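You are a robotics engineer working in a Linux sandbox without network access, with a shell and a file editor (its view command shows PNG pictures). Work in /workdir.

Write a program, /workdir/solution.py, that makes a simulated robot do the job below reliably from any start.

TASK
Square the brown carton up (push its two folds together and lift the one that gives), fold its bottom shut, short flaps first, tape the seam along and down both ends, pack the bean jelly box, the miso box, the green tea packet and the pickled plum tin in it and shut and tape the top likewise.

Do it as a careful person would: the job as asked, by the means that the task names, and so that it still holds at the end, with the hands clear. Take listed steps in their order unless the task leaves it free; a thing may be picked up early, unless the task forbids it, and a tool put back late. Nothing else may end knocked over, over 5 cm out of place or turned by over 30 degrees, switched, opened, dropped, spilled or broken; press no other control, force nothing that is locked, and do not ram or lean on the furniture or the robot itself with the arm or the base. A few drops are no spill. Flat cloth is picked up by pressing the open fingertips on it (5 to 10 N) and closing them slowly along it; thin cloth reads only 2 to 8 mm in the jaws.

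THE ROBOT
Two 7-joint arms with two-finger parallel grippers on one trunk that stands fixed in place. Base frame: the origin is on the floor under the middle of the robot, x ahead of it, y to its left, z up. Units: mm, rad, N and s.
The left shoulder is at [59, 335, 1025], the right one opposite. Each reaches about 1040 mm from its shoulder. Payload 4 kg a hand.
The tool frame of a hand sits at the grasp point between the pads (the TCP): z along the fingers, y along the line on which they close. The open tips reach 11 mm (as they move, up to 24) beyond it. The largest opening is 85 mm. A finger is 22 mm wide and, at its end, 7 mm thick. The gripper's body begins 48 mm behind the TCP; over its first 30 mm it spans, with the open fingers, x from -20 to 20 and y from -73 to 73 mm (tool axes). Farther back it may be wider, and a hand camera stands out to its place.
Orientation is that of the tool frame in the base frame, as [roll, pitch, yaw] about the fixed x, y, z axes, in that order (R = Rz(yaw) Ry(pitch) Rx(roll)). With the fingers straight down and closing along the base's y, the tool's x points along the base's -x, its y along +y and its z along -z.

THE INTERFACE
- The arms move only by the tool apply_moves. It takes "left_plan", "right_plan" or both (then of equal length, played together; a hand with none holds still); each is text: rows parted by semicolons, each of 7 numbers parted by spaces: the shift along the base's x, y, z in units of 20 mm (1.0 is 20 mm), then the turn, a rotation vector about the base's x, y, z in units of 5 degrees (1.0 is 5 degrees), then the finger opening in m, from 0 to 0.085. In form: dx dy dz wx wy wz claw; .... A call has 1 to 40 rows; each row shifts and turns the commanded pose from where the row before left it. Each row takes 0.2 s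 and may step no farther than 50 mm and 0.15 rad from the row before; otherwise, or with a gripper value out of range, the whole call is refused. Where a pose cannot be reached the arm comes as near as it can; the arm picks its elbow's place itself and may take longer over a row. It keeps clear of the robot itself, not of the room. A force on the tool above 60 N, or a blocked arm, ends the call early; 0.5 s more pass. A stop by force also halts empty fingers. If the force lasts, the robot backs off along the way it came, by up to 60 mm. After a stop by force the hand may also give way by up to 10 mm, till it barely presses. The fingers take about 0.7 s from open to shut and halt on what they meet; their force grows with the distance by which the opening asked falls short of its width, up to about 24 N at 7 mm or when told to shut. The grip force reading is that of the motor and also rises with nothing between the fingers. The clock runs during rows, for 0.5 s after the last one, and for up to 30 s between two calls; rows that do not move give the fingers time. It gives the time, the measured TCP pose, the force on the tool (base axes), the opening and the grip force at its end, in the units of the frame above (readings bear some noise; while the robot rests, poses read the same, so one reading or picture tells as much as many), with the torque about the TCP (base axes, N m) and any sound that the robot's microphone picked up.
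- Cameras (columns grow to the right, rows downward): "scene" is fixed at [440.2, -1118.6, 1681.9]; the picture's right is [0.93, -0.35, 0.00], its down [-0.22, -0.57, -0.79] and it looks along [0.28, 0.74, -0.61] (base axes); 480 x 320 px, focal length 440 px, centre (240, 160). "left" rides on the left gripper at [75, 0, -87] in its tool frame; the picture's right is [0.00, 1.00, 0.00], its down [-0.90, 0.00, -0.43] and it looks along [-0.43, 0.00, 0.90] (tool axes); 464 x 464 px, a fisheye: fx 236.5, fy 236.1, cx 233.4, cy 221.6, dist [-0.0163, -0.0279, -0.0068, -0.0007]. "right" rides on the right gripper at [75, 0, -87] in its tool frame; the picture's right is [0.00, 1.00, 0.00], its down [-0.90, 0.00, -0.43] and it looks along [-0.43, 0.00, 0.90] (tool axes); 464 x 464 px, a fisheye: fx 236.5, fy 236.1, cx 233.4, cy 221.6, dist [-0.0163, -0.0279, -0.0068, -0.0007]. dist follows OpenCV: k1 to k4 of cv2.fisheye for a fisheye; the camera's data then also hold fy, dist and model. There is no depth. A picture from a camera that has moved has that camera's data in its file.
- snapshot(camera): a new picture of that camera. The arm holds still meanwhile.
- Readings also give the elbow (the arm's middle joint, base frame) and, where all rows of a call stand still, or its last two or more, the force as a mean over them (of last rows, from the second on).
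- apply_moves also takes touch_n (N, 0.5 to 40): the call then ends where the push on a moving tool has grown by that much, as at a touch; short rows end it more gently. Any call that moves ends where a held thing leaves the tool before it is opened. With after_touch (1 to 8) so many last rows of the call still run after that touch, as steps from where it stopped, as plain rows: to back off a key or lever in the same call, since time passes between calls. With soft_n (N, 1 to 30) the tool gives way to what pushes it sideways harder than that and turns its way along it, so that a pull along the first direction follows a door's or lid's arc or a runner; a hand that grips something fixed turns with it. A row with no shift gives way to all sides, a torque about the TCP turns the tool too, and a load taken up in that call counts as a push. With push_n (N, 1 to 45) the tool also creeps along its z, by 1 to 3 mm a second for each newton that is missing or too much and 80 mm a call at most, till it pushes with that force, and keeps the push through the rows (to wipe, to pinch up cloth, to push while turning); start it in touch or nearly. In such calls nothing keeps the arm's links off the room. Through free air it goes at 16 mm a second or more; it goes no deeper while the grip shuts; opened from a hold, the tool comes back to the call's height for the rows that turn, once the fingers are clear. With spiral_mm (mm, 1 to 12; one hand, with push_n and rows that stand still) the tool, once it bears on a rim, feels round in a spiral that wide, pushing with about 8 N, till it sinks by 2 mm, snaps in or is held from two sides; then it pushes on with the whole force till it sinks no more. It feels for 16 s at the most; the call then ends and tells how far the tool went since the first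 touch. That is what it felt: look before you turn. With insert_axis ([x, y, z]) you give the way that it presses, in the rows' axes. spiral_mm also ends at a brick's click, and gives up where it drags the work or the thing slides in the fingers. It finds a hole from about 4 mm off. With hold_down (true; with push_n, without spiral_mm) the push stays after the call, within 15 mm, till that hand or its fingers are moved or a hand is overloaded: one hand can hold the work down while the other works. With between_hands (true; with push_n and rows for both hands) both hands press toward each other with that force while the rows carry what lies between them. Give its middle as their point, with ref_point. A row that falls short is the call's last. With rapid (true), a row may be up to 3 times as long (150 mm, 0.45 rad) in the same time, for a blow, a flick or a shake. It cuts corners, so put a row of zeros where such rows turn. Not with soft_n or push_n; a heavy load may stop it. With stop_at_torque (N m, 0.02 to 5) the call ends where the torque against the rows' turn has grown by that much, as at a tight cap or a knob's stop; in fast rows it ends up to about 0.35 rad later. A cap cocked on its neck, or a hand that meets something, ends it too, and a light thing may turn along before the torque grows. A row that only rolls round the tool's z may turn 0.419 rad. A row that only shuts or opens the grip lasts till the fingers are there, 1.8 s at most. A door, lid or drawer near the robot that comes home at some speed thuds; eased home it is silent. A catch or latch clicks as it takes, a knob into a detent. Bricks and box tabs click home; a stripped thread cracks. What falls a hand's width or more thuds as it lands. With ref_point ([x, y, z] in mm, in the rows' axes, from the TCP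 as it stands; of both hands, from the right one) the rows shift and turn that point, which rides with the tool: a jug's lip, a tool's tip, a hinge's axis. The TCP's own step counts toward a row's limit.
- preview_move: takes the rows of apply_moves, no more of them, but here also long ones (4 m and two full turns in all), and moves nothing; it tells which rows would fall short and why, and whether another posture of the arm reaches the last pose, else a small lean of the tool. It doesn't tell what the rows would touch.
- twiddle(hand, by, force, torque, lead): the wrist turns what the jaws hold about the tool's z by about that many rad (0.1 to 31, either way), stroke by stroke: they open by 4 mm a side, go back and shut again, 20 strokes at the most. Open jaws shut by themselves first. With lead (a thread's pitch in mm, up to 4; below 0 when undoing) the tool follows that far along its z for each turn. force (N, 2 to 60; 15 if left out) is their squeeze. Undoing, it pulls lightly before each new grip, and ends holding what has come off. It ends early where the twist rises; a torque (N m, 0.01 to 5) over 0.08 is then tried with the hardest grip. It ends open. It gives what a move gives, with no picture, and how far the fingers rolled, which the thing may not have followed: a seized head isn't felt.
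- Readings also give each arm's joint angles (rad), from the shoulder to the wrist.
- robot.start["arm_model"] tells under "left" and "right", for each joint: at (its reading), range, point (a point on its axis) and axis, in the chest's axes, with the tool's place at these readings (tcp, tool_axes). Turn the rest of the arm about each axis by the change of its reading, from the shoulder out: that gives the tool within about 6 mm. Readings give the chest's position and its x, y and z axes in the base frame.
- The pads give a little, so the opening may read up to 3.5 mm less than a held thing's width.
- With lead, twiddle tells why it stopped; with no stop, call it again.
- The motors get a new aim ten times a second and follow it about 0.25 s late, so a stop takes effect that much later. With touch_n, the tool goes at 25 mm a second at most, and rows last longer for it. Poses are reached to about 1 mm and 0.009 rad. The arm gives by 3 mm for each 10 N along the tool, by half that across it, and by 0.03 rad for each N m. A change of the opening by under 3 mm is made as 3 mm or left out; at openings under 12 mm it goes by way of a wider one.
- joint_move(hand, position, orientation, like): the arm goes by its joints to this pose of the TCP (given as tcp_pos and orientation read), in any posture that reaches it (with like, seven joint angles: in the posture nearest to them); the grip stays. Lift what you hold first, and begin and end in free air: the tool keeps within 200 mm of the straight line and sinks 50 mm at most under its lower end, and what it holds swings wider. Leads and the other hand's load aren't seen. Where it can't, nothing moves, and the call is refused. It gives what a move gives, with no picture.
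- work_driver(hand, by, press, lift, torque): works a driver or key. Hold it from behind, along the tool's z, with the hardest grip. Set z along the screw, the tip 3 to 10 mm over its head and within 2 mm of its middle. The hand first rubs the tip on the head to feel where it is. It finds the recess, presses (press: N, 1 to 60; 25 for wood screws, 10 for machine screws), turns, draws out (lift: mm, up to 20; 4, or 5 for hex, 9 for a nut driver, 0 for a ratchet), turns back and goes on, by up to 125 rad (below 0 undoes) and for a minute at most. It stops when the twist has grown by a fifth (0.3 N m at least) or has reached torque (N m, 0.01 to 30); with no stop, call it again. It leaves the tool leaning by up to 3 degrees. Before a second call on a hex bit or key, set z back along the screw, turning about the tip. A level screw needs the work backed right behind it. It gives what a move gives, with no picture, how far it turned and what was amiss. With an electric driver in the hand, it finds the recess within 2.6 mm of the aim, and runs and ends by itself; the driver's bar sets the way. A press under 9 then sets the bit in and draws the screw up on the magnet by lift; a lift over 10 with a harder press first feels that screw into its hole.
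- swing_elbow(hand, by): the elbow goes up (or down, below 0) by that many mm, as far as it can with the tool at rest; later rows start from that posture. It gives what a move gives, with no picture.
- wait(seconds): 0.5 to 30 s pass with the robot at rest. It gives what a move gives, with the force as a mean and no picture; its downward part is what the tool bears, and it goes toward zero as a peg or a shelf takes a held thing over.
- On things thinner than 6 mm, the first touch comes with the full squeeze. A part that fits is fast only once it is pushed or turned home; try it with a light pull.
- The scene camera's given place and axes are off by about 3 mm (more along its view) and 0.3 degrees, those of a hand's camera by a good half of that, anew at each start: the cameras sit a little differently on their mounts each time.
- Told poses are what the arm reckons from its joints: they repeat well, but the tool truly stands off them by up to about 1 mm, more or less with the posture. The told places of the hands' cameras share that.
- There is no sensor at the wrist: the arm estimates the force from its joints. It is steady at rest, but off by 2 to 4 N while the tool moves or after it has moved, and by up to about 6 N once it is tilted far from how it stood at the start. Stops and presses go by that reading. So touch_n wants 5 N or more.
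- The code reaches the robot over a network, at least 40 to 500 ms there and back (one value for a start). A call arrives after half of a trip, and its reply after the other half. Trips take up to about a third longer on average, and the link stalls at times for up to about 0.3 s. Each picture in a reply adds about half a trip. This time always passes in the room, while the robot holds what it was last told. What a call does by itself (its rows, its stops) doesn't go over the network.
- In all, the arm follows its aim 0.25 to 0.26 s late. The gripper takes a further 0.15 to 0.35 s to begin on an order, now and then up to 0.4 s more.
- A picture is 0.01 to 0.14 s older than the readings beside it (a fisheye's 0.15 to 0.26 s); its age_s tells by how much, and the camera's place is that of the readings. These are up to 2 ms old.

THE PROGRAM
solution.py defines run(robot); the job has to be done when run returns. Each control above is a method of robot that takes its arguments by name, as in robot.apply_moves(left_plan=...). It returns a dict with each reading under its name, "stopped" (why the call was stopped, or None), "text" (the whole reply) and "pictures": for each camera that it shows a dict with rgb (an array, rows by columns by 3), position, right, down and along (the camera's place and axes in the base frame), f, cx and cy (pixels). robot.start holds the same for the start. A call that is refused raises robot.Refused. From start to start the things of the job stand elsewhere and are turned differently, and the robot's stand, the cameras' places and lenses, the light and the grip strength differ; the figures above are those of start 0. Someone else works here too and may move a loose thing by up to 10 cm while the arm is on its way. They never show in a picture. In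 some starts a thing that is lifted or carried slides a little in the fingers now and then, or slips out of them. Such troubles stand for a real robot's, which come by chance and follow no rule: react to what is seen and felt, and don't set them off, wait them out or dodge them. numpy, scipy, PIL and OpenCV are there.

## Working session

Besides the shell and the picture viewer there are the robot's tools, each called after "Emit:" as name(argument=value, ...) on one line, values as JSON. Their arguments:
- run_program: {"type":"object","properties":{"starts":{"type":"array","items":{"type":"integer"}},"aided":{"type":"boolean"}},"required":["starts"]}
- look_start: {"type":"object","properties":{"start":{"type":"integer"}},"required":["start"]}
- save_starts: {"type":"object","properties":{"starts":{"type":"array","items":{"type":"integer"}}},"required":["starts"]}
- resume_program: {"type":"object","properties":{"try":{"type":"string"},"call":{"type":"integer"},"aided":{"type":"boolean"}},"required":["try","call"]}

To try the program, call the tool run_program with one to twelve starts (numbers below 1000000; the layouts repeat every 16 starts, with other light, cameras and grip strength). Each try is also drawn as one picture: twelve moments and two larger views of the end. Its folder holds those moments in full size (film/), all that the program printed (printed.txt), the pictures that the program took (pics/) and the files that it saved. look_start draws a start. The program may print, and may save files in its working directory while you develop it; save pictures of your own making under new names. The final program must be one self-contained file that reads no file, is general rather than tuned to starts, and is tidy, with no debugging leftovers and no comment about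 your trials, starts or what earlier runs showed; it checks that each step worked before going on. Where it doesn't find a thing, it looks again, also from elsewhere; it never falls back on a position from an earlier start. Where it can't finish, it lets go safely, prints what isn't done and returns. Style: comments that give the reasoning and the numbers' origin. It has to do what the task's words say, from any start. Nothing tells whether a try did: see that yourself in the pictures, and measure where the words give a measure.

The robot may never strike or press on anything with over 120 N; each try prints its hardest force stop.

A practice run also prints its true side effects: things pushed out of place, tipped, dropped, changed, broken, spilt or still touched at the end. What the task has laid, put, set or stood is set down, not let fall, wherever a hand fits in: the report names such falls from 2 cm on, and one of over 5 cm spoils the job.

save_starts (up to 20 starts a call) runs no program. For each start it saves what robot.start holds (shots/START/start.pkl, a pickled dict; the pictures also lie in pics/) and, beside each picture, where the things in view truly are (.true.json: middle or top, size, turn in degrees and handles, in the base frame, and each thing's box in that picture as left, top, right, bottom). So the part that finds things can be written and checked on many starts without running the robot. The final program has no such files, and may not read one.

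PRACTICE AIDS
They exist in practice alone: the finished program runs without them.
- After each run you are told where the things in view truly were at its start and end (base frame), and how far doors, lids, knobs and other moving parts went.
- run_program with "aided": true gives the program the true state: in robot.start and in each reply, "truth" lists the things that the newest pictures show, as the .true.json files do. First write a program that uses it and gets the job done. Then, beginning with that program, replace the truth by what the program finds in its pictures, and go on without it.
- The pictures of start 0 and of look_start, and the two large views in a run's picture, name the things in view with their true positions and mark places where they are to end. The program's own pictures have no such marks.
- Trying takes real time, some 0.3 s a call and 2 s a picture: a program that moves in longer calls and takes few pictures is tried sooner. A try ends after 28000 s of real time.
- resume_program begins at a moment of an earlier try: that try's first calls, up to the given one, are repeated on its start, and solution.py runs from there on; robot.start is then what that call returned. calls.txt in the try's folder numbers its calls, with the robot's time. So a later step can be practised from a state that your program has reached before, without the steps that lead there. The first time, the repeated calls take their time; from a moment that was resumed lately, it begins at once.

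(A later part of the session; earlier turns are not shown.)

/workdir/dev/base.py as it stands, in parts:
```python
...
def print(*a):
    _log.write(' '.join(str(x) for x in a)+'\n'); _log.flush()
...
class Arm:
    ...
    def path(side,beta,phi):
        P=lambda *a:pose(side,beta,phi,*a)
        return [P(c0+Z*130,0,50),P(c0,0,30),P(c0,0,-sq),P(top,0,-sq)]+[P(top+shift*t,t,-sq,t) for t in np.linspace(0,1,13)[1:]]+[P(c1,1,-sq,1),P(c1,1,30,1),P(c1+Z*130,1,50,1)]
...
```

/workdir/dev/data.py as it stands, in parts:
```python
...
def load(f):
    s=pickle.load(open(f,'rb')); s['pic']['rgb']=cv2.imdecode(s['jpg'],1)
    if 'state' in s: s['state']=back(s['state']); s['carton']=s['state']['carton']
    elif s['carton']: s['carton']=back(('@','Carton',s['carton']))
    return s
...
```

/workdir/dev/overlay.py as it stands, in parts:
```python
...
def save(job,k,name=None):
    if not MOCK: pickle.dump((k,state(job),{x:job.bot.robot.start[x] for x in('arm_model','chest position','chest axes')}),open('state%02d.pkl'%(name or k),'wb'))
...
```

```bash
cd /workdir && cat src/50_motion.py; sed -n 330,505p src/70_plans.py
```

```text
# ---------------------------------------------------------------------------------------
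# Moving
# ---------------------------------------------------------------------------------------

class Bot:
    """The robot, with its last readings and the poses that its hands were last told."""

    def __init__(self, robot):
        self.robot, self.last, self.heard = robot, robot.start, []
        self.carrying, self.random, self.passable = set(), np.random.default_rng(0), PASSABLE
        self.trail = []     # the rows since the hands last began something, each as poses by hand
        self.arms = {h: Arm(robot.start, h) for h in HANDS}
        self.told = {h: Pose(self.place(h), self.tool(h), min(85.0, self.gap(h))) for h in HANDS}

    def place(self, hand):
        return np.array(self.last[hand + "_tcp_pos"], float)

    def tool(self, hand):
        return Rotation.from_euler("xyz", self.last[hand + "_orientation"]).as_matrix()

    def gap(self, hand):
        return float(self.last[hand + "_finger_gap"])

    def force(self, hand):
        return np.array(self.last[hand + "_force"], float)

    def joints(self, hand):
        return np.array(self.last[hand + "_joint angles"], float)

    def balls(self, hand, loaded=True):
        balls = self.arms[hand].balls(self.joints(hand), self.gap(hand))
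        return balls if loaded else balls[:len(balls) - len(self.arms[hand].load)]

    def call(self, control, **arguments):
        self.last = {**self.last, **getattr(self.robot, control)(**arguments)}
        self.heard += re.findall(r"rip|snap", " ".join(re.findall(r"heard:.*", self.last["text"])))    # the tape's sounds
        for hand in self.carrying:
            if self.gap(hand) < 12 or re.search(r"(%s hand\)|^[^(]*): the held thing left" % hand, self.last["stopped"] or ""):
                self.halted()
                self.carrying, self.trail = set(), []
                raise Slipped("it slipped out of the fingers")

    def halted(self):
        """After a stop the robot goes on from where the hands are."""
        self.told = {h: Pose(self.place(h), self.tool(h), self.told[h].gap) for h in HANDS}

    def go(self, ways, step=20.0, angle=0.1, **options):
        """Takes the hands through lists of poses together, in rows of at most step mm and angle rad.

        Tells whether a touch that was asked for ended the move; any other stop is Trouble.
        """
        rows, last = [], {h: self.told[h] for h in ways}
        for poses in zip(*ways.values()):
            poses = dict(zip(ways, poses))
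            lines = {h: between((last[h].place, last[h].tool), (p.place, p.tool), step, angle) for h, p in poses.items()}
            parts = max(n for n, _ in lines.values())
            rows += [{h: Pose(*lines[h][1](t), np.interp(t, (0, 1), (last[h].gap, p.gap))) for h, p in poses.items()}
                     for t in np.linspace(0, 1, parts + 1)[1:]]
            last = poses
        while rows:
            self.call("apply_moves", **{h + "_plan": self.write(h, [row[h] for row in rows[:40]]) for h in ways}, **options)
            stop = re.search(r"(stopped in|out of reach.*?|fell short.*?) row (\d+).*", self.last["text"])
            done = int(stop.group(2)) if stop else 40
            self.trail, rows = self.trail + rows[:done], rows[done:]
            if stop or self.last["stopped"]:
                self.halted()
                if "as much as was asked" in self.last["text"]:
                    return True
                # Card that leaves two open tips is taken for a lost load and ends the call too: then go on.
                if "the held thing left" not in self.last["text"]:
                    raise Stopped("a move was stopped: %s" % (self.last["stopped"] or "out of reach"))
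                rows = rows or self.trail[-1:]
        return False

    def retreat(self):
        """Takes the hands back along the way that they came; if that is blocked by now, back along their fingers."""
        trail, self.trail = self.trail[::-1], []
        # After a jam the last rows lie beyond where the hands have got.
        off = [max(norm(self.place(h) - pose.place) for h, pose in row.items()) for row in trail] + [np.inf]
        trail = trail[next((k + 1 for k in range(len(trail)) if off[k] < off[k + 1]), 0):]
        for hands, rows in itertools.groupby(trail, key=tuple):
            rows = list(rows)
            self.carrying -= {h for h in hands if any(row[h].gap for row in rows)}
            if self.go({h: [row[h] for row in rows] for h in hands}, 45, 0.14, touch_n=25):
                for hand in {h for row in trail for h in row if self.told[h].place[2] < TABLE + 350}:
                    self.go({hand: [self.told[hand].back(80) + Z * 40]}, touch_n=25)
                break
        self.trail = []

    def write(self, hand, poses):
        """Poses as the text of rows, in the interface's units, within its limits of 50 mm and 0.15 rad."""
        rows = []
        for pose in poses:
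            told = self.told[hand]
            shift, spin = pose.place - told.place, rotvec(pose.tool @ told.tool.T)
            shift, spin = shift * min(1, 49 / (norm(shift) + 1e-9)), spin * min(1, 0.148 / (norm(spin) + 1e-9))
            rows.append(" ".join("%.5f" % n for n in (*shift / 20, *np.degrees(spin) / 5, pose.gap / 1000)))
            self.told[hand] = Pose(told.place + shift, Rotation.from_rotvec(spin).as_matrix() @ told.tool, pose.gap)
        return ";".join(rows)

    def play(self, plan, *stages, shift=None, gap=None, only=None, **options):
        """Plays stages of a plan; if given, with a correction to each hand's places, another opening, or one hand only."""
        ways = {h: [(p if gap is None else p.opened(gap)) + (shift or {}).get(h, 0) for p in way]
                for h, way in plan.poses(*stages).items() if only in (None, h)}
        return self.go(ways, **options)

    def grip(self, **gaps):
        self.go({h: [self.told[h].opened(gap)] for h, gap in gaps.items()})

    def begin(self, plan, solids):
        """Brings the hands to a plan's first poses, in the postures that it needs."""
        first, self.trail = {h: way[0] for h, way in plan.poses(plan.stages[0]).items() if h not in plan.busy}, []
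        gaps = {h: p.gap for h, p in first.items() if abs(p.gap - self.told[h].gap) > 3}
        if gaps:
            self.grip(**gaps)
        for attempt in range(7):
            if attempt == 2 and len(first) == 2:    # each hand is in the other one's way
                coming = {h: np.vstack([self.balls(h), self.arms[h].balls(plan.joints[h][0], self.gap(h))]) for h in HANDS}
                asides = [(clear_of, coming[OTHER[h]], plan_aside, h, self.told[h], solids) for h in HANDS]
                self.begin(best_plan(self, "make way", asides), solids)
            for hand in list(first)[::(1, -1)[attempt % 2]]:
                route = find_route(self.arms[hand], self.joints(hand), plan.joints[hand][0], self.gap(hand),
                                   solids, self.balls(OTHER[hand]), attempt)
                if route and self.travel(hand, route, first[hand], 1 / (1 + attempt / 2)):
                    del first[hand]
                self.trail = []
            if not first:
                self.trail = [{h: self.told[h] for h in plan.ways}]
                return
        raise NoWay("no free way for the arms")

    def travel(self, hand, route, end, stride):
        """Tells whether the arm kept to the route. joint_move finds no long ways, so it gets strides of some rad."""
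        def pose(q):
            place, tool = (a[0] for a in self.arms[hand].forward(q[None])[:2])
            return end if np.allclose(q, route[-1]) else Pose(place, tool, end.gap)

        for start, goal in zip(route, route[1:]):
            stops = np.linspace(start, goal, int(np.abs(goal - start).max() / stride) + 2)
            for before, q in zip(stops, stops[1:]):
                aimed = pose(q).opened(self.told[hand].gap)
                try:
                    self.call("joint_move", hand=hand, position=aimed.place.tolist(), like=q.tolist(),
                              orientation=Rotation.from_matrix(aimed.tool).as_euler("xyz").tolist())
                    if self.last["stopped"]:
                        self.halted()
                        raise Stopped("an arm was stopped on its way: %s" % self.last["stopped"])
                    self.told[hand] = aimed
                except self.robot.Refused:
                    # Rows can do what joint_move won't; if they fall short, there is another route from there.
                    with contextlib.suppress(Stopped):
                        self.go({hand: [pose(p).opened(aimed.gap) for p in np.linspace(before, q, 7)[1:]]}, 35, 0.12)
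                if np.abs(self.joints(hand) - q).max() > 0.35 or norm(self.told[hand].place - aimed.place) > 1:
                    return False
        return True
    turning = between((point, push(90).tool), (point, level_tool), 1, 1)[1]
    for t in np.linspace(0, 1, 7):
        plan.add("turn", around(plan.result), left=touch(point, turning(t)[1], 0, -Z).pressing(-Z * 9))
    # The finger that is farther from the seam stays where it is, the other one goes over.
    plan.other[len(plan.stages)] = later
    for gap in (0, 15, 30, 45, 62):
        plan.add("spread", shut, left=touch(point, level_tool, gap, -Z, -finger))
    plan.add("hold", shut, left=touch(point, level_tool, 62, -Z, -finger).pressing(-Z * HOLD))


def gun_grip(slant=60, spot=-48):
    """The tool's place and axes in the gun's frame, the fingers slant degrees off the handle.

    The pads resist only 0.28 N m about their closing line, so to carry the gun they hold the handle near the roll.
    """
    return vec(spot, HANDLE_Y, 0), frame(vec(cosd(slant), 0, -sind(slant)), -Y)


def at_gun(gun, grip, gap):
    return Pose(gun.centre + apply(gun.axes, grip[0]), gun.axes @ grip[1], gap)


def plan_gun(plan, gun, grip, solids, gap=50):
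    """Down to the gun as it lies and up with it; or, backward, putting it down."""
    pose, rearward = at_gun(gun, grip, gap), plan.some(0, 60)
    # If the gun has slid in the fingers, their tips may reach the table first.
    pose = pose + Z * max(0, touch(level(pose.place, TABLE + 3.5), pose.tool, 22, -Z).place[2] - pose.place[2])
    plan.cost = {"right": rearward / 300}
    high = pose + Z * col(plan.some(120, 160)) - gun.axes[:, 0] * col(rearward)
    plan.add("start", solids, right=high)
    plan.add("hover", solids, right=pose.back(30) + Z * 35)
    plan.add("on", solids, right=pose)
    plan.add("up", solids, right=pose + Z * 25)
    plan.add("up", solids, right=high)


def plan_gun_slide(plan, gun, goal, solids):
    """The right hand, held flat for reach, takes the gun by its handle's end and slides it to goal."""
    grip = gun_grip(plan.some(28, 60), plan.some(-135, -100))
    before, after = (np.vstack([solids, thing.solids()]) for thing in (gun, goal))
    plan.add("start", before, right=at_gun(gun, grip, 50).back(50) + Z * 75)
    plan.add("hover", before, right=at_gun(gun, grip, 50).back(30) + Z * 35)
    plan.add("on", before, right=at_gun(gun, grip, 50))
    plan.add("slide", solids, right=at_gun(goal, grip, 50))
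    plan.add("leave", after, right=at_gun(goal, grip, 50).back(30) + Z * 15)
    plan.add("leave", after, right=at_gun(goal, grip, 50).back(50) + Z * 75)
    plan.result = goal


def plan_gun_fetch(plan, gun, home, solids):
    """A gun that has fallen is drawn over the table toward its home, as far as one grip allows.

    On its edge it is taken by its roll, and tipped till it sinks onto its side as the fingers
    leave it. With the wrong side up it is taken by its handle, and stood on its edge for a start.
    """
    lengthwise, roll, facing = unit(level(gun.axes[:, 0])), gun.centre + gun.axes @ ROLL, gun.axes[2, 2]
    slant, turned, drawn = plan.some(35, 125), np.minimum(plan.some(0, 1.4), 1), np.minimum(plan.some(0, 1.4), 1)
    tool = frame(lengthwise * col(cosd(slant)) - Z * col(sind(slant)), np.cross(Z, lengthwise) * col(plan.any(-1, 1)))
    pose = Pose(gun.centre + apply(gun.axes, vec(plan.some(-135, -55), HANDLE_Y, 0)), tool, 50)
    rim, tip = gun.axes[:, 1] * ROLL_RADIUS, 86 * (facing < 0)
    if abs(facing) < 0.5:
        pose, rim, tip = Pose(roll + Z * 25, tool, 85), -gun.axes[:, 2] * GUN_HEIGHT, 60
    yaw, way = wrap(bearing(home.axes[:, 0]) - bearing(lengthwise)) * turned, level(home.centre - gun.centre) * col(drawn)
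    plan.cost = {"right": (1 - turned) * np.abs(wrap(bearing(home.axes[:, 0]) - bearing(lengthwise))) / 200 + (1 - drawn) / 2}

    before = np.vstack([solids, gun.solids()])
    plan.add("start", before, right=pose.back(50) + Z * 75)
    plan.add("hover", before, right=pose.back(30) + Z * 35)
    plan.add("on", before, right=pose)
    pivot = level(roll + rim, TABLE)
    for t, angle in [(t, 0) for t in np.linspace(0, 1, 7)[1:]] + [(1, tip * t) for t in np.linspace(0, 1, 5)[1:]]:
        tipped, spin = turn(unit(np.cross(Z, rim)), angle), turn(Z, yaw * t)
        move = lambda p: p.carried(tipped, pivot, pivot).carried(spin, gun.centre, gun.centre + way * t)
        plan.add("slide", solids, right=move(pose))
        body = move(Pose(gun.centre, gun.axes, 0))
        free = distance(body.place[:, None] + GUN_BALLS[:, :3] @ flip(body.tool), solids[1:]) - GUN_BALLS[:, 3]
        plan.cost["right"] += np.maximum(20 - free.min(1), 0) / 50
    plan.add("leave", solids, right=move(pose).back(70))
    plan.add("leave", solids, right=move(pose).back(70) + Z * 110)


TAB = 46.0      # how far the tape runs down each end: nearly half its height
LANDING = 14.0  # how far in from the edge the roller comes down on the top
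# Where plan_tape takes the right wrist, in the carton's frame: at the far edge, in the middle and at the end.
# Its own weight turns the gun by up to 12 degrees in the fingers; that gives the second and the last row.
TAPING_WRIST = np.array([(109, -268, 392), (102, -230, 446), (-197, -268, 351), (-385, -268, 238), (-430, -230, 271)])


def plan_tape(plan, carton, grip, holding, solids):
    """The roller goes up the far end, along the seam and down the near end, where the blade cuts.

    The handle leans toward the way of travel. On the near end the blade meets the card when that
    lean is 42 degrees: so the gun comes down at well over that, and is then tipped to cut.
    The left hand, holding, keeps both flaps down till 80 mm of tape do so; then it makes way
    and presses beside the seam with shut fingers, which keeps the carton from sliding. On a
    second try it may be there already.
    """
    plan.busy, plan.through = ("left",), ("right",)
    far, end = carton.axes[:, 0], LONG / 2 + CARD
    top = carton.centre + Z * (HIGH / 2 + CARD)
    first, middle, last = plan.some(-25, 8), plan.some(0, 40), plan.some(54, 59)
    plan.cost = {"right": np.abs(first + 8) / 200}

    point, into = carton.on_flap(2, plan.some(14, 24), far * col(plan.some(-45, 45)))
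    brace = touch(point, turn(far, plan.some(-25, 0)) @ turn(Z, plan.some(-50, 8)) @ holding.tool, 0, into) if holding.gap else holding

    def add(stage, point, normal, lean, press=0.0, off=0.0, **left):
        nose = -Z * col(cosd(lean)) + far * col(sind(lean))
        side = far * col(cosd(lean)) + Z * col(sind(lean))
        axes = np.stack([nose, side, np.cross(nose, side)], -1)
        out = Z * cosd(normal) + far * sind(normal)
        place = top + point + out * (ROLLER_RADIUS + off) + axes @ (grip[0] - ROLLER)
        plan.add(stage, solids[:1] if "cut" in stage else solids, right=Pose(place, axes @ grip[1], 0, -out * press), **left)

    add("start", far * end, 90, first + 6, off=26, left=holding.pressing(-Z * HOLD))
    add("lower", far * end - Z * TAB, 90, first + 2, off=26)
    for depth in (TAB, *np.linspace(TAB, 8, 5)):
        add("up", far * end - Z * depth, 90, first, 12)
    # The flaps' layers form steps at the edge. Pressed on these, the roller hangs and the gun is prised out of line.
    for way, normal, off, t in ((0, 80, -6, 0), (0, 45, 2, 0.1), (0, 10, 4, 0.2), (LANDING, 0, 4, 0.3)):
        add("over", far * (end - way), normal, first + (middle - first) * t, off=off)
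    for t in (0, *np.linspace(0, 1, 7)):
        add("on", far * (end - LANDING - (85 - LANDING) * t), 0, first + (middle - first) * (0.3 + 0.7 * t), 4)
    plan.add("make way", solids, left=holding + Z * 16)
    plan.add("make way", solids, left=brace + Z * 16)
    plan.add("brace", solids, left=brace.pressing(-Z * HOLD))
    for t in np.linspace(0, 1, 9)[1:]:
        add("along", far * (end - 85 - (2 * end - 95) * t), 0, middle + (last - middle) * min(1.3 * t, 1), 4 + 3 * t)
    for depth, normal, press in ((0, 0, 6), (0, -25, 2), (0, -60, -4), (10, -90, -5)):
        add("round", -far * end - Z * depth, normal, last, press)
    for depth in (12, *np.linspace(12, TAB - 2, 8)):
        add("down", -far * end - Z * depth, -90, last, 12)
    add("cut", -far * end - Z * (TAB - 2), -90, 40, 11)
    add("cut again", -far * end - Z * (TAB - 2), -90, 33, 13)
    add("leave", -far * end - Z * TAB, -90, 40, off=12)
    add("leave", -far * end + Z * 20, -90, 32, off=55)
    plan.add("let go", solids, left=brace + Z * 25)
    plan.add("let go", solids, left=brace.back(70) + Z * 70)


def plan_pack(plan, hand, thing, spare, carton, foot, solids_at_tray, solids):
    """A hand that opens spare mm wider than a thing takes it by its long sides and stands it in the carton, on foot."""
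    size, lengthwise = thing.outline()
    round_ = thing.name == TIN and abs(thing.axes[2, 2]) > 0.7
    along, across, _ = carton.axes.T
    gap = size[1] + spare
    lean = plan.some(-16, 32)
    # In the thing's frame: the hand leans along its length, farther if the camera is on the upper side.
    tool = aim(180, lean)
    tips = vec(plan.some(-10, 10) * (thing.name != TIN), 0, size[2] / 2 - min(22, size[2] - 11))
    local = Pose(tips - tool[..., 2] * tip_reach(size[1]), tool, gap)
    yaw = lengthwise + (plan.some(-180, 180) if round_ else plan.any(0, 180))
    take = local.carried(turn(Z, yaw), 0 * Z, thing.centre)
    final = bearing(along) + plan.any(0, 180) + plan.some(-4, 4)
    centre = foot + Z * size[2] / 2
    put = local.carried(turn(Z, final), 0 * Z, centre)
    plan.cost = {hand: np.abs(lean) / 200 + np.abs(tips[:, 0]) / 100 + np.abs(wrap(final - bearing(along), 180)) / 60}

    over = carton.centre[2] + HIGH / 2 + FLAP + size[2] / 2 + 22
    start, end = level(thing.centre, over), level(centre, over)
    swing = wrap(final - yaw) + 360 * plan.any(0, 0, 0, -1, 1)
    swing = np.where(np.abs(swing) > 250, wrap(swing), swing)
    tilt = turn(np.cross(Z, heading(plan.some(0, 360))), plan.some(0, 16))  # aloft it may tilt, for reach
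    plan.add("start", solids_at_tray, **{hand: take + Z * 110})
    plan.add("hover", solids_at_tray, **{hand: take + Z * 48})
    plan.add("near", solids_at_tray, **{hand: take})
    plan.add("lift", solids_at_tray, **{hand: take + Z * 45})
    for t in np.linspace(0, 1, 5):
        aloft = local.carried(tilt @ turn(Z, yaw + swing * t), 0 * Z, start + (end - start) * t)
        plan.add("carry", solids, **{hand: aloft.opened(size[1])})
    plan.add("in", solids, **{hand: put.opened(size[1]) + Z * (over - centre[2] - 55)})
    plan.add("in", solids, **{hand: put.opened(size[1]) + Z * 45})
    plan.add("down", solids, **{hand: put.opened(size[1] + 9)})
    plan.add("leave", solids, **{hand: put.opened(size[1] + 9) + Z * (over - centre[2] - 55)})
    plan.add("leave", solids, **{hand: aloft.opened(size[1] + 9)})
    plan.result = thing.turned(turn(Z, bearing(along) - lengthwise), centre)
```

```bash
cd /workdir && grep -l SLIPPED runs/*/log.txt | while read f; do echo "$f"; grep -B7 -m2 "SLIPPED" $f | sed -E 's/[0-9.>-]*>[0-9.>-]*//g' | cut -c1-170 | grep -E "SLIPPED| up | lift|^==" ; done | tail -70; ls runs/081_start1018/film runs/081_start1010/film; cat runs/081_start1020/calls.txt | awk '$4!="apply_moves" && $4!="snapshot"' | wc -l
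```

```text
runs/055_start110/log.txt
== 12 pack the miso box  call 227  t=614
   SLIPPED at call 241 apply_moves stopped in row 4 (left hand): the held thing left the tool; the commanded pose is now the measured one {'left': (array([659.6, 185.8, 8
runs/060_start302/log.txt
  269   727 lift      L e[0 0 0] F[ 2  0 -1] g47 
== 14 pack the pickled plum tin  call 276  t=750
   SLIPPED at call 288 apply_moves stopped in row 4 (left hand): the held thing left the tool; the commanded pose is now the measured one {'left': (array([611.7,  95.5, 8
runs/065_start401/log.txt
  222   615 lift      L e[ 1  0 -1] F[ 0 -1  0] g38 
== 12 pack the miso box  call 229  t=638
   SLIPPED at call 241 apply_moves stopped in row 4 (left hand): the held thing left the tool; the commanded pose is now the measured one {'left': (array([697.5, 192.4, 8
  357   973 up        R e[ 0 -1  0] F[ 0  1 -4] g22 
   SLIPPED at call 361 joint_move stopped (right hand): the held thing left the tool; the commanded pose is now the measured one {'left': (array([556.7, -15.4, 866.2]), 6
runs/065_start410/log.txt
== 7 tape the bottom  call 171  t=561 AGAIN
   SLIPPED at call 179 joint_move stopped (right hand): the held thing left the tool; the commanded pose is now the measured one {'left': (array([575.3, 247.2, 939.8]), 6
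runs/072_start499/log.txt
   SLIPPED at call 565 apply_moves stopped in row 10 (right hand): the held thing left the tool; the commanded pose is now the measured one {'left': (array([ 365.6, -498.
runs/078_start612/log.txt
== 17 tape the top  call 369  t=964
  379   993 up        R e[ 0 -1  0] F[ 0  1 -5] g22  
   SLIPPED at call 387 joint_move stopped (right hand): the held thing left the tool; the commanded pose is now the measured one {'left': (array([567.3,  21.1, 868.7]), 6
runs/081_start1010/film:
00_0s.png
01_48s.png
02_84s.png
03_115s.png
04_138s.png
05_168s.png
06_211s.png
07_253s.png
08_304s.png
09_359s.png
10_484s.png
11_557s.png

runs/081_start1018/film:
00_0s.png
01_35s.png
02_64s.png
03_105s.png
04_131s.png
05_181s.png
06_215s.png
07_276s.png
08_336s.png
09_419s.png
10_511s.png
11_643s.png
112
```

```bash
cd /workdir && sed -n 150,246p src/40_planner.py; python3 - <<'E'
from PIL import Image
fs=['081_start1010/pics/141_right','081_start1010/pics/145_right','081_start1010/pics/155_right','081_start1010/pics/161_right','081_start1018/pics/156_right','081_start1018/pics/163_right']
import os
W=Image.new('RGB',(464*3,464*2))
for i,f in enumerate(fs):
    p='runs/'+f+'.png'
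    if os.path.exists(p): W.paste(Image.open(p),(464*(i%3),464*(i//3)))
    else: print('no',p)
W.save('tmp/m.png')
E
for f in 1010/pics/141 1010/pics/145 1010/pics/155 1010/pics/161 1018/pics/156 1018/pics/163; do python3 -c "
import json;d=json.load(open('runs/081_start${f}_right.json'));print('$f',d['position'],d['along'],d['right'])"; done
```

```text
        # Sets in the order of their own merit, till none can be among the best in spite of the room between the arms.
        ranking = []
        for entries in sorted(itertools.product(*lists), key=lambda es: -min(e[1] for e in es) - np.mean([e[0] for e in es]))[:900]:
            bonus, score = np.mean([e[0] for e in entries]), min(e[1] for e in entries)
            if len(ranking) > 5 and score + bonus <= ranking[5][0]:
                break
            score = min(score, apart(*entries)) if len(hands) == 2 else score
            ranking = sorted(ranking + [(score + bonus, score, entries)], key=lambda r: -r[0])[:6]
        self.merit, self.score, entries = ranking[0]
        self.best, self.joints = ({h: e[i] for h, e in zip(hands, entries)} for i in (2, 3))
        self.elite = [e[2] for _, _, entries in ranking for e in entries]
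        return self


def best_plan(bot, what, options, enough=GOOD):
    """The plan of the first of these options, each (fill, arguments...), that is good; or else the best."""
    best = None
    for fill, *arguments in options:
        plan = Plan(fill, arguments, bot.random, 500).choose(bot)
        for spread, hopeless in ((0.25, -5), (0.18, -2), (0.12, -0.8), (0.1, 0), (0.06, 0.15)):
            if hopeless < plan.score < enough + spread:
                plan = max(plan, Plan(fill, arguments, bot.random, 150, plan, spread).choose(bot), key=lambda p: p.merit)
        if best is None or plan.score > best.score:
            best = plan
        if plan.score >= enough:
            break
    if best is None or best.score < bot.passable:
        raise NoWay("no way to " + what)
    return best


def clear_of(plan, other, fill, *arguments):
    """A plan for one hand, with the other arm taken to be these balls rather than where it is."""
    plan.other[0] = other
    fill(plan, *arguments)


def plan_aside(plan, hand, pose, solids):
    """A pose some way off."""
    shift = vec(plan.some(-150, 100), SIDE[hand] * plan.some(0, 250), plan.some(0, 150))
    plan.cost = {hand: norm(shift) / 1000}
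    plan.add("aside", solids, **{hand: pose + shift})


def find_route(arm, start, goal, gap, solids, other, seed):
    """Postures from start to goal between which the joints can turn evenly, clear of everything."""
    def clearance(q):
        centres, sizes = arm.body(q, gap)
        free = np.minimum(distance(centres, solids, 100), distance_to_balls(centres, other)) - sizes[:, 0]
        own = norm(centres[:, :3, None] - centres[:, None, len(LINKS)::3]).min((1, 2)) - 75
        place, _, points, _ = arm.forward(q)
        return np.column_stack([free[:, :len(LINKS)].min(1), free[:, len(LINKS):].min(1), own,
                                arm.elbow_rise(points) - 10, 15 * arm.spare(points, place)])

    random, ends = np.random.default_rng(seed), clearance(np.array([start, goal]))
    centres, sizes = arm.body(goal[None], gap)
    if (distance_to_balls(centres, other) - sizes[:, 0]).min() < 8:
        return None     # the other arm has to go first
    if len(arm.load) and start[5] * goal[5] < 0:
        # With a load, joint_move seldom takes a wrist through straight. Rows do, if it bends in the elbow's plane.
        for k in range(300):
            passage = np.tile((start + goal) / 2 + random.normal(0, 0.1 + k / 500, 7), (18, 1))
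            passage[:, 4], passage[:, 5] = 0, np.sign(start[5]) * np.linspace(BENT, -BENT, 18)
            if clearance(passage).min() > 40 and arm.ease(passage, True).min() >= 1 and passage[0, 3] > 0.9:
                legs = [find_route(arm, a, b, gap, solids, other, seed) for a, b in ((start, passage[0]), (passage[-1], goal))]
                return legs[0] + legs[1] if all(legs) else None
        return None

    def advance(a, b):
        """The last free posture on the way from a to b."""
        q = np.linspace(a, b, int(np.abs(b - a).max() / 0.05) + 2)
        # 30 mm all round, but near either end no more than there is at that end.
        wanted = np.minimum(30, np.min([room - 4 + 25 * col(norm(q - end)) for room, end in zip(ends, (start, goal))], 0))
        blocked = np.flatnonzero((clearance(q) < wanted).any(1))
        return q[max(blocked[0] - 2, 0)] if len(blocked) else b

    # Two trees of free ways grow from both ends till they meet; a branch is a list of postures.
    trees = [[start]], [[goal]]
    low, high = np.maximum(arm.low + 0.15, (-9, 0.15, -9, 0.5, -9, -9, -9)), arm.high - 0.15
    for k in range(1200):
        target, branches = np.clip((start, goal)[k % 2] + random.normal(0, min(k / 40, 1), 7) * random.uniform(), low, high), {}
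        if len(arm.load):
            target[5] = np.copysign(max(abs(target[5]), BENT), start[5])
        for side in (k % 2, 1 - k % 2):
            nearest = min(trees[side], key=lambda branch: norm(branch[-1] - target))
            reached, wanted = advance(nearest[-1], target), target
            branches[side], target = nearest + [reached], reached
            trees[side].append(branches[side])
        if reached is wanted:
            route, short = branches[0] + branches[1][::-1], [start]
            while len(route) > 1:
                skip = next((i for i in range(len(route) - 1, 1, -1) if advance(route[0], route[i]) is route[i]), 1)
                route = route[skip:]
                short.append(route[0])
            return short
    return None
no runs/081_start1010/pics/141_right.png
no runs/081_start1010/pics/145_right.png
no runs/081_start1010/pics/155_right.png
no runs/081_start1010/pics/161_right.png
no runs/081_start1018/pics/156_right.png
no runs/081_start1018/pics/163_right.pngTraceback (most recent call last):
  File "<string>", line 2, in <module>
    import json;d=json.load(open('runs/081_start1010/pics/141_right.json'));print('1010/pics/141',d['position'],d['along'],d['right'])
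                            ~~~~^^^^^^^^^^^^^^^^^^^^^^^^^^^^^^^^^^^^^^^^^^
FileNotFoundError: [Errno 2] No such file or directory: 'runs/081_start1010/pics/141_right.json'
Traceback (most recent call last):
  File "<string>", line 2, in <module>
    import json;d=json.load(open('runs/081_start1010/pics/145_right.json'));print('1010/pics/145',d['position'],d['along'],d['right'])
                            ~~~~^^^^^^^^^^^^^^^^^^^^^^^^^^^^^^^^^^^^^^^^^^
FileNotFoundError: [Errno 2] No such file or directory: 'runs/081_start1010/pics/145_right.json'
Traceback (most recent call last):
  File "<string>", line 2, in <module>
    import json;d=json.load(open('runs/081_start1010/pics/155_right.json'));print('1010/pics/155',d['position'],d['along'],d['right'])
                            ~~~~^^^^^^^^^^^^^^^^^^^^^^^^^^^^^^^^^^^^^^^^^^
FileNotFoundError: [Errno 2] No such file or directory: 'runs/081_start1010/pics/155_right.json'
Traceback (most recent call last):
  File "<string>", line 2, in <module>
    import json;d=json.load(open('runs/081_start1010/pics/161_right.json'));print('1010/pics/161',d['position'],d['along'],d['right'])
                            ~~~~^^^^^^^^^^^^^^^^^^^^^^^^^^^^^^^^^^^^^^^^^^
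FileNotFoundError: [Errno 2] No such file or directory: 'runs/081_start1010/pics/161_right.json'
Traceback (most recent call last):
  File "<string>", line 2, in <module>
    import json;d=json.load(open('runs/081_start1018/pics/156_right.json'));print('1018/pics/156',d['position'],d['along'],d['right'])
                            ~~~~^^^^^^^^^^^^^^^^^^^^^^^^^^^^^^^^^^^^^^^^^^
FileNotFoundError: [Errno 2] No such file or directory: 'runs/081_start1018/pics/156_right.json'
Traceback (most recent call last):
  File "<string>", line 2, in <module>
    import json;d=json.load(open('runs/081_start1018/pics/163_right.json'));print('1018/pics/163',d['position'],d['along'],d['right'])
                            ~~~~^^^^^^^^^^^^^^^^^^^^^^^^^^^^^^^^^^^^^^^^^^
FileNotFoundError: [Errno 2] No such file or directory: 'runs/081_start1018/pics/163_right.json'
```

View /workdir/tmp/m.png

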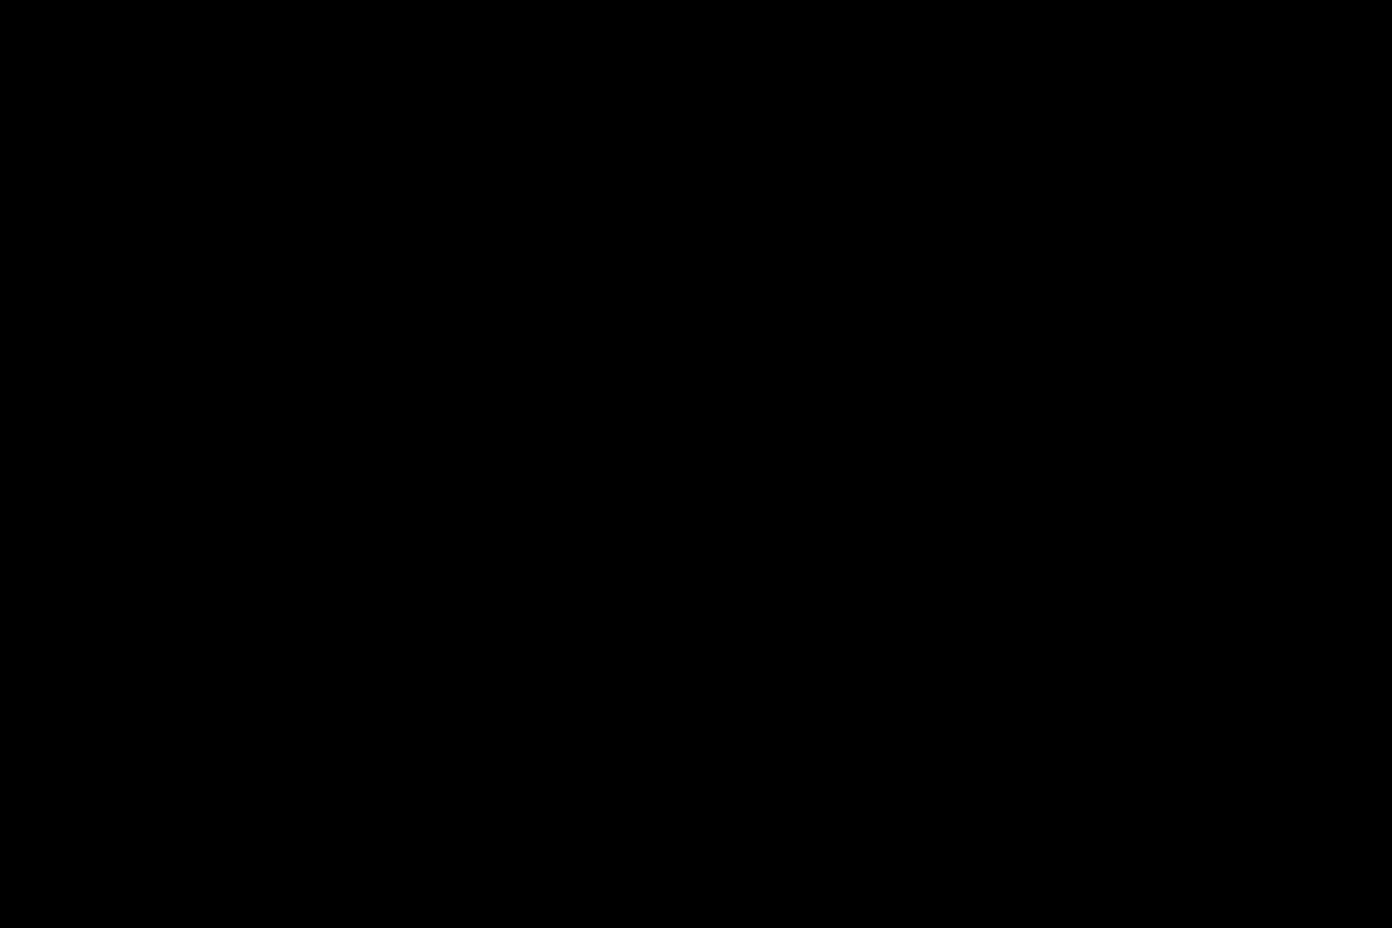

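```bash
cd /workdir && ls runs/081_start1010/pics/*.png | xargs -n1 basename | tr '\n' ' '; echo; ls runs/081_start1018/pics/*.png | xargs -n1 basename| tr '\n' ' '; echo; ls runs/080_start816 ; for s in 1008 1020 1022; do echo $s; awk '{t=$2; k=$4; d=t-p; p=t; if(k=="joint_move" || d>9) printf "%s:%s(%.1f) ",$1,substr(k,1,1),d}' runs/081_start$s/calls.txt; echo; done; grep -B14 "SLIPPED at call 387" runs/078_start612/log.txt | cut -c1-330; grep -B8 "SLIPPED at call 361" runs/065_start401/log.txt | cut -c1-330;  grep -B8 "SLIPPED at call 179" runs/065_start410/log.txt | cut -c1-330; python3 - <<'E'
from PIL import Image
fs=['081_start1010/film/10_484s','081_start1010/film/11_557s','081_start1018/film/09_419s','081_start1018/film/10_511s']
ims=[Image.open('runs/'+f+'.png') for f in fs]; w,h=ims[0].size
W=Image.new('RGB',(w*2,h*2))
for i,im in enumerate(ims): W.paste(im,(w*(i%2),h*(i//2)))
W.save('tmp/m.png'); print(w,h)
E
```

```text
000_left.png 000_right.png 000_scene.png 004_left.png 005_right.png 015_left.png 016_right.png 019_left.png 020_right.png 040_left.png 041_right.png 049_left.png 050_right.png 058_left.png 059_right.png 067_left.png 068_right.png 075_left.png 076_right.png 083_left.png 084_right.png 091_left.png 092_right.png 098_left.png 099_right.png 107_left.png 108_right.png 115_left.png 116_right.png 123_left.png 124_right.png 130_left.png 131_right.png 135_left.png 136_right.png 148_left.png 149_right.png 157_left.png 158_right.png 165_right.png 167_right.png 171_right.png 176_right.png 178_right.png 181_right.png 183_right.png 187_right.png 194_right.png 195_right.png 200_right.png 202_right.png 205_right.png 
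000_left.png 000_right.png 000_scene.png 004_left.png 005_right.png 007_left.png 013_left.png 014_right.png 016_left.png 017_right.png 023_left.png 024_right.png 032_left.png 033_right.png 036_left.png 037_right.png 041_left.png 042_right.png 045_left.png 046_right.png 064_left.png 065_right.png 070_left.png 071_right.png 079_left.png 080_right.png 092_left.png 093_right.png 100_left.png 101_right.png 108_left.png 109_right.png 116_left.png 117_right.png 121_left.png 122_right.png 129_left.png 130_right.png 137_left.png 138_right.png 142_left.png 143_right.png 153_left.png 154_right.png 163_left.png 164_right.png 171_right.png 173_right.png 180_right.png 183_right.png 187_right.png 195_right.png 197_right.png 200_right.png 202_right.png 204_right.png 205_right.png 208_right.png 210_right.png 213_right.png 215_right.png 217_right.png 221_right.png 223_right.png 225_right.png 228_right.png 230_right.png 232_right.png 235_right.png 237_right.png 
calls.txt
film
film.png
log.txt
pics
printed.txt
shot003.pkl
shot004.pkl
shot013.pkl
shot014.pkl
shot016.pkl
shot017.pkl
shot020.pkl
shot021.pkl
shot023.pkl
shot024.pkl
shot036.pkl
shot037.pkl
shot041.pkl
shot042.pkl
shot048.pkl
shot049.pkl
shot054.pkl
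shot055.pkl
shot061.pkl
shot062.pkl
shot071.pkl
shot072.pkl
shot078.pkl
shot079.pkl
shot084.pkl
shot085.pkl
shot091.pkl
shot092.pkl
shot095.pkl
shot096.pkl
shot102.pkl
shot103.pkl
shot109.pkl
shot110.pkl
shot113.pkl
shot114.pkl
shot124.pkl
shot125.pkl
shot132.pkl
shot133.pkl
shot138.pkl
shot140.pkl
shot144.pkl
shot152.pkl
shot192.pkl
shot200.pkl
shot205.pkl
shot206.pkl
shot207.pkl
shot211.pkl
shot212.pkl
shot218.pkl
shot219.pkl
shot226.pkl
shot227.pkl
shot233.pkl
shot234.pkl
shot237.pkl
shot238.pkl
shot240.pkl
shot241.pkl
shot243.pkl
shot244.pkl
shot246.pkl
shot247.pkl
solution.py
state00.pkl
state01.pkl
state02.pkl
state03.pkl
state04.pkl
state05.pkl
state06.pkl
state07.pkl
state08.pkl
state09.pkl
state10.pkl
state11.pkl
state51.pkl
state52.pkl
state53.pkl
state54.pkl
state99.pkl
1008
1:j(3.5) 2:j(2.3) 5:j(5.3) 7:a(31.0) 8:j(3.7) 9:j(3.7) 10:j(3.7) 11:j(3.7) 12:j(2.8) 13:j(2.6) 28:w(15.7) 34:j(3.1) 35:j(1.0) 36:j(1.3) 46:j(4.4) 48:j(2.3) 49:j(3.2) 50:j(2.6) 61:j(2.6) 62:j(2.7) 63:j(2.4) 64:j(2.3) 74:j(5.9) 76:j(1.2) 86:j(3.1) 88:j(2.8) 89:j(2.6) 99:j(5.9) 101:j(3.7) 102:j(2.7) 103:j(3.2) 104:j(2.3) 105:j(2.4) 106:j(2.5) 117:j(3.6) 118:j(3.2) 119:j(3.9) 120:j(3.3) 121:j(2.8) 122:j(2.5) 123:j(2.6) 137:j(2.0) 141:j(2.3) 144:j(3.5) 148:j(2.0) 151:j(3.6) 162:j(3.1) 163:j(2.8) 164:j(2.9) 172:a(20.3) 173:j(2.4) 175:j(15.5) 183:j(17.2) 184:j(2.7) 185:j(2.9) 227:j(4.6) 228:j(4.6) 229:j(4.1) 230:j(3.4) 231:j(3.3) 232:j(3.5) 233:j(3.2) 235:j(3.7) 245:j(3.1) 246:j(3.0) 256:j(6.5) 257:j(3.4) 258:j(3.6) 259:j(3.5) 260:j(3.6) 261:j(1.5) 271:j(8.2) 272:j(2.7) 275:a(18.7) 276:j(3.6) 277:j(3.6) 278:j(3.6) 292:j(1.6) 296:j(3.0) 297:j(2.7) 298:j(2.9) 299:j(1.7) 313:j(1.5) 316:a(9.9) 317:j(3.6) 318:j(3.4) 319:j(1.8) 333:j(1.3) 336:a(9.4) 337:j(2.3) 338:j(1.3) 352:j(2.7) 354:j(3.6) 355:j(3.5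) 365:j(3.2) 366:j(3.1) 377:j(3.5) 378:j(3.5) 379:j(3.2) 393:j(1.6) 405:j(3.7) 406:j(3.7) 414:j(7.2) 415:j(3.3) 416:j(3.5) 417:j(3.2) 459:j(4.2) 460:j(4.8) 461:j(3.4) 462:j(4.2) 463:j(3.5) 464:j(3.6) 465:j(2.1) 
1020
1:j(5.2) 2:j(3.5) 5:j(10.8) 7:j(3.8) 8:j(3.4) 9:j(3.2) 20:a(32.2) 21:j(3.6) 22:j(3.3) 23:j(3.3) 24:j(3.3) 25:j(3.3) 26:j(2.4) 27:j(2.5) 41:w(15.7) 48:j(3.3) 49:j(3.2) 50:j(3.2) 51:j(1.8) 61:j(4.4) 63:j(1.9) 64:j(3.1) 65:j(3.4) 75:a(14.0) 76:j(2.3) 77:j(2.5) 78:j(2.5) 88:j(5.5) 90:j(2.7) 91:j(2.6) 92:j(1.4) 102:j(4.3) 103:j(3.0) 104:j(2.3) 114:a(32.0) 115:j(2.6) 116:j(3.4) 117:j(3.4) 118:j(3.4) 119:j(3.2) 120:j(1.8) 121:j(1.0) 122:j(3.2) 123:j(3.3) 137:j(2.0) 138:j(1.0) 150:j(3.0) 151:j(2.9) 159:j(14.5) 160:j(3.2) 161:j(3.0) 162:j(2.9) 163:j(2.9) 205:j(5.4) 206:j(3.4) 207:j(2.7) 208:j(3.9) 209:j(3.8) 210:j(1.4) 212:j(4.0) 222:j(1.1) 223:j(2.8) 224:j(2.8) 225:j(2.9) 226:j(2.8) 236:j(8.2) 237:j(2.4) 238:j(1.8) 248:j(7.2) 252:j(3.8) 253:j(2.9) 254:j(3.0) 255:j(3.1) 257:j(7.7) 267:a(9.2) 271:j(2.1) 274:a(9.2) 275:j(1.8) 276:j(3.3) 286:a(9.3) 290:j(3.7) 294:j(1.7) 295:j(3.4) 296:j(3.4) 297:j(3.3) 311:j(1.7) 315:j(1.6) 316:j(2.8) 318:j(8.3) 333:j(1.9) 335:j(2.6) 345:j(4.2) 346:j(3.3) 347:j(2.6) 357:a(17.3) 358:j(2.5) 359:j(2.6) 360:j(2.7) 361:j(2.8) 375:j(1.8) 387:j(2.5) 388:j(2.6) 396:j(6.1) 397:j(3.1) 398:j(2.9) 399:j(1.3) 400:j(1.7) 442:j(4.0) 443:j(2.1) 444:j(3.4) 445:j(2.8) 446:j(2.9) 448:a(11.8) 449:j(2.0) 458:j(4.4) 459:j(2.5) 
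1022
1:j(4.0) 2:j(2.2) 5:a(32.4) 6:j(3.7) 7:j(3.6) 8:j(3.6) 9:j(3.2) 10:j(3.2) 25:w(15.8) 32:j(2.7) 33:j(2.9) 43:j(5.7) 45:j(2.4) 46:j(3.2) 56:a(13.8) 57:j(3.1) 58:j(3.0) 59:j(2.6) 60:j(2.7) 61:j(1.4) 71:j(5.9) 73:j(2.7) 74:j(2.6) 84:j(4.8) 85:j(3.7) 96:j(2.7) 97:j(2.7) 98:j(2.2) 112:j(1.3) 124:j(3.4) 125:j(3.5) 133:j(6.9) 134:j(3.9) 135:j(2.7) 136:j(3.4) 137:j(3.9) 138:j(3.5) 139:j(3.3) 141:j(5.9) 183:j(4.6) 184:j(4.8) 185:j(3.5) 186:j(3.3) 187:j(4.2) 188:j(3.9) 190:j(3.8) 200:j(3.4) 201:j(3.4) 202:j(3.4) 203:j(3.2) 213:j(8.5) 215:j(4.1) 216:j(3.8) 217:j(3.6) 218:j(2.3) 228:j(8.6) 231:a(18.2) 232:j(3.6) 233:j(3.4) 234:j(3.5) 248:j(2.0) 251:a(14.1) 252:j(2.3) 253:j(2.9) 254:j(2.2) 264:a(9.3) 268:j(3.1) 271:j(15.0) 272:j(3.2) 273:j(1.6) 287:j(1.9) 290:a(9.5) 291:j(2.6) 292:j(1.6) 306:j(2.6) 307:j(2.3) 309:j(2.8) 310:j(2.7) 320:j(4.2) 321:j(3.1) 332:j(3.8) 333:j(3.7) 334:j(2.6) 335:j(2.4) 349:j(1.9) 361:j(3.7) 362:j(3.6) 363:j(3.7) 371:j(7.8) 372:j(3.1) 373:j(3.0) 400:j(4.8) 401:j(3.5) 402:j(3.3) 403:j(3.0) 404:j(2.9) 405:j(4.2) 414:j(3.6) 422:j(5.9) 423:j(3.6) 424:j(3.6) 425:j(4.3) 426:j(3.6) 427:j(4.1) 428:j(1.1) 470:j(4.0) 471:j(6.2) 472:j(4.5) 473:j(2.9) 475:j(4.8) 
== 16 fold its last flap  call 355  t=939
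  356   940           L e[ 3 -1  7] F[3 0 7] g0  
 plan fold a long flap =1.00 1.00 1s ['r az-169 ln35']
  362   949           L e[4 0 7] F[2 2 8] g0  
  364   957 fold      R e[1 2 5] F[0 2 4] g0  fl[83] 
  365   958 press     R e[1 2 9] F[-3 -1 11] g0  
  366   962 spread+ho L e[ 2  1 12] F[ 0  5 20] g63  
== 17 tape the top  call 369  t=964
 plan take the tape gun =1.00 1.00 4s ['r az172 ln30']
  375   983 hover     R e[ 1 -1  1] F[-2  0  0] g50  
  377   988 on        R e[1 0 1] F[-2  0  1] g50  
  379   993 up        R e[ 0 -1  0] F[ 0  1 -5] g22  
   grip call 380 place [-53.  -18.    2.1] slant 51 stayed False centre err [ 1.  0. -4.]
 plan tape the seam =1.00 1.00 4s ['r az-146 ln57', 'l az87 ln32']
   SLIPPED at call 387 joint_move stopped (right hand): the held thing left the tool; the commanded pose is now the measured one {'left': (array([567.3,  21.1, 868.7]), 61.6), 'right': (array([ 787.3, -122.2,  992.4]), 0.0)}
 plan take the tape gun =1.00 1.00 1s ['r az-168 ln30']
      unconvincing tray call 352 0.00/0/0.0 (no truth)
  353   963 hover     R e[ 0 -1  1] F[1 1 1] g50 
      unconvincing tray call 354 0.00/0/0.0 (no truth)
  355   968 on        R e[ 0 -1  0] F[1 2 1] g50 
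  357   973 up        R e[ 0 -1  0] F[ 0  1 -4] g22 
   grip call 358 place [-49.9 -18.    5. ] slant 61 stayed True centre err [ 0.  0. -3.]
 plan tape the seam =0.93 0.93>0.93 9s ['r az-148 ln68', 'l az93 ln54']
   SLIPPED at call 361 joint_move stopped (right hand): the held thing left the tool; the commanded pose is now the measured one {'left': (array([556.7, -15.4, 866.2]), 62.4), 'right': (array([ 736. , -347.6, 1085.3]), 0.0)}
FAILED 7 tape the bottom call 165 Trouble("the tape did not stick to the carton's end") 
PRINT As I went to tape the bottom: the tape did not stick to the carton's end.
  169   556           R e[0 0 6] F[2 1 4] g22 L e[ 1  0 12] F[-2 -1 21] g64 
  171   561           R e[ 0  0 -1] F[ 0 -1 -3] g22 L e[ 4 -1 12] F[ 1 -3 20] g64 
== 7 tape the bottom  call 171  t=561 AGAIN
 plan tape the seam =0.90 0.78>0.90 73s ['r az-146 ln57', 'l az91 ln55']
   grip call 173 place [-38.3 -18.   -0.2] slant 87 stayed False centre err [-4. -3.  2.]
 plan tape the seam =0.85 0.55>0.81>0.85 22s ['r az-121 ln87', 'l az97 ln44']
   SLIPPED at call 179 joint_move stopped (right hand): the held thing left the tool; the commanded pose is now the measured one {'left': (array([575.3, 247.2, 939.8]), 62.3), 'right': (array([ 787.5,  123.2, 1056.3]), 0.0)}
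640 400
```

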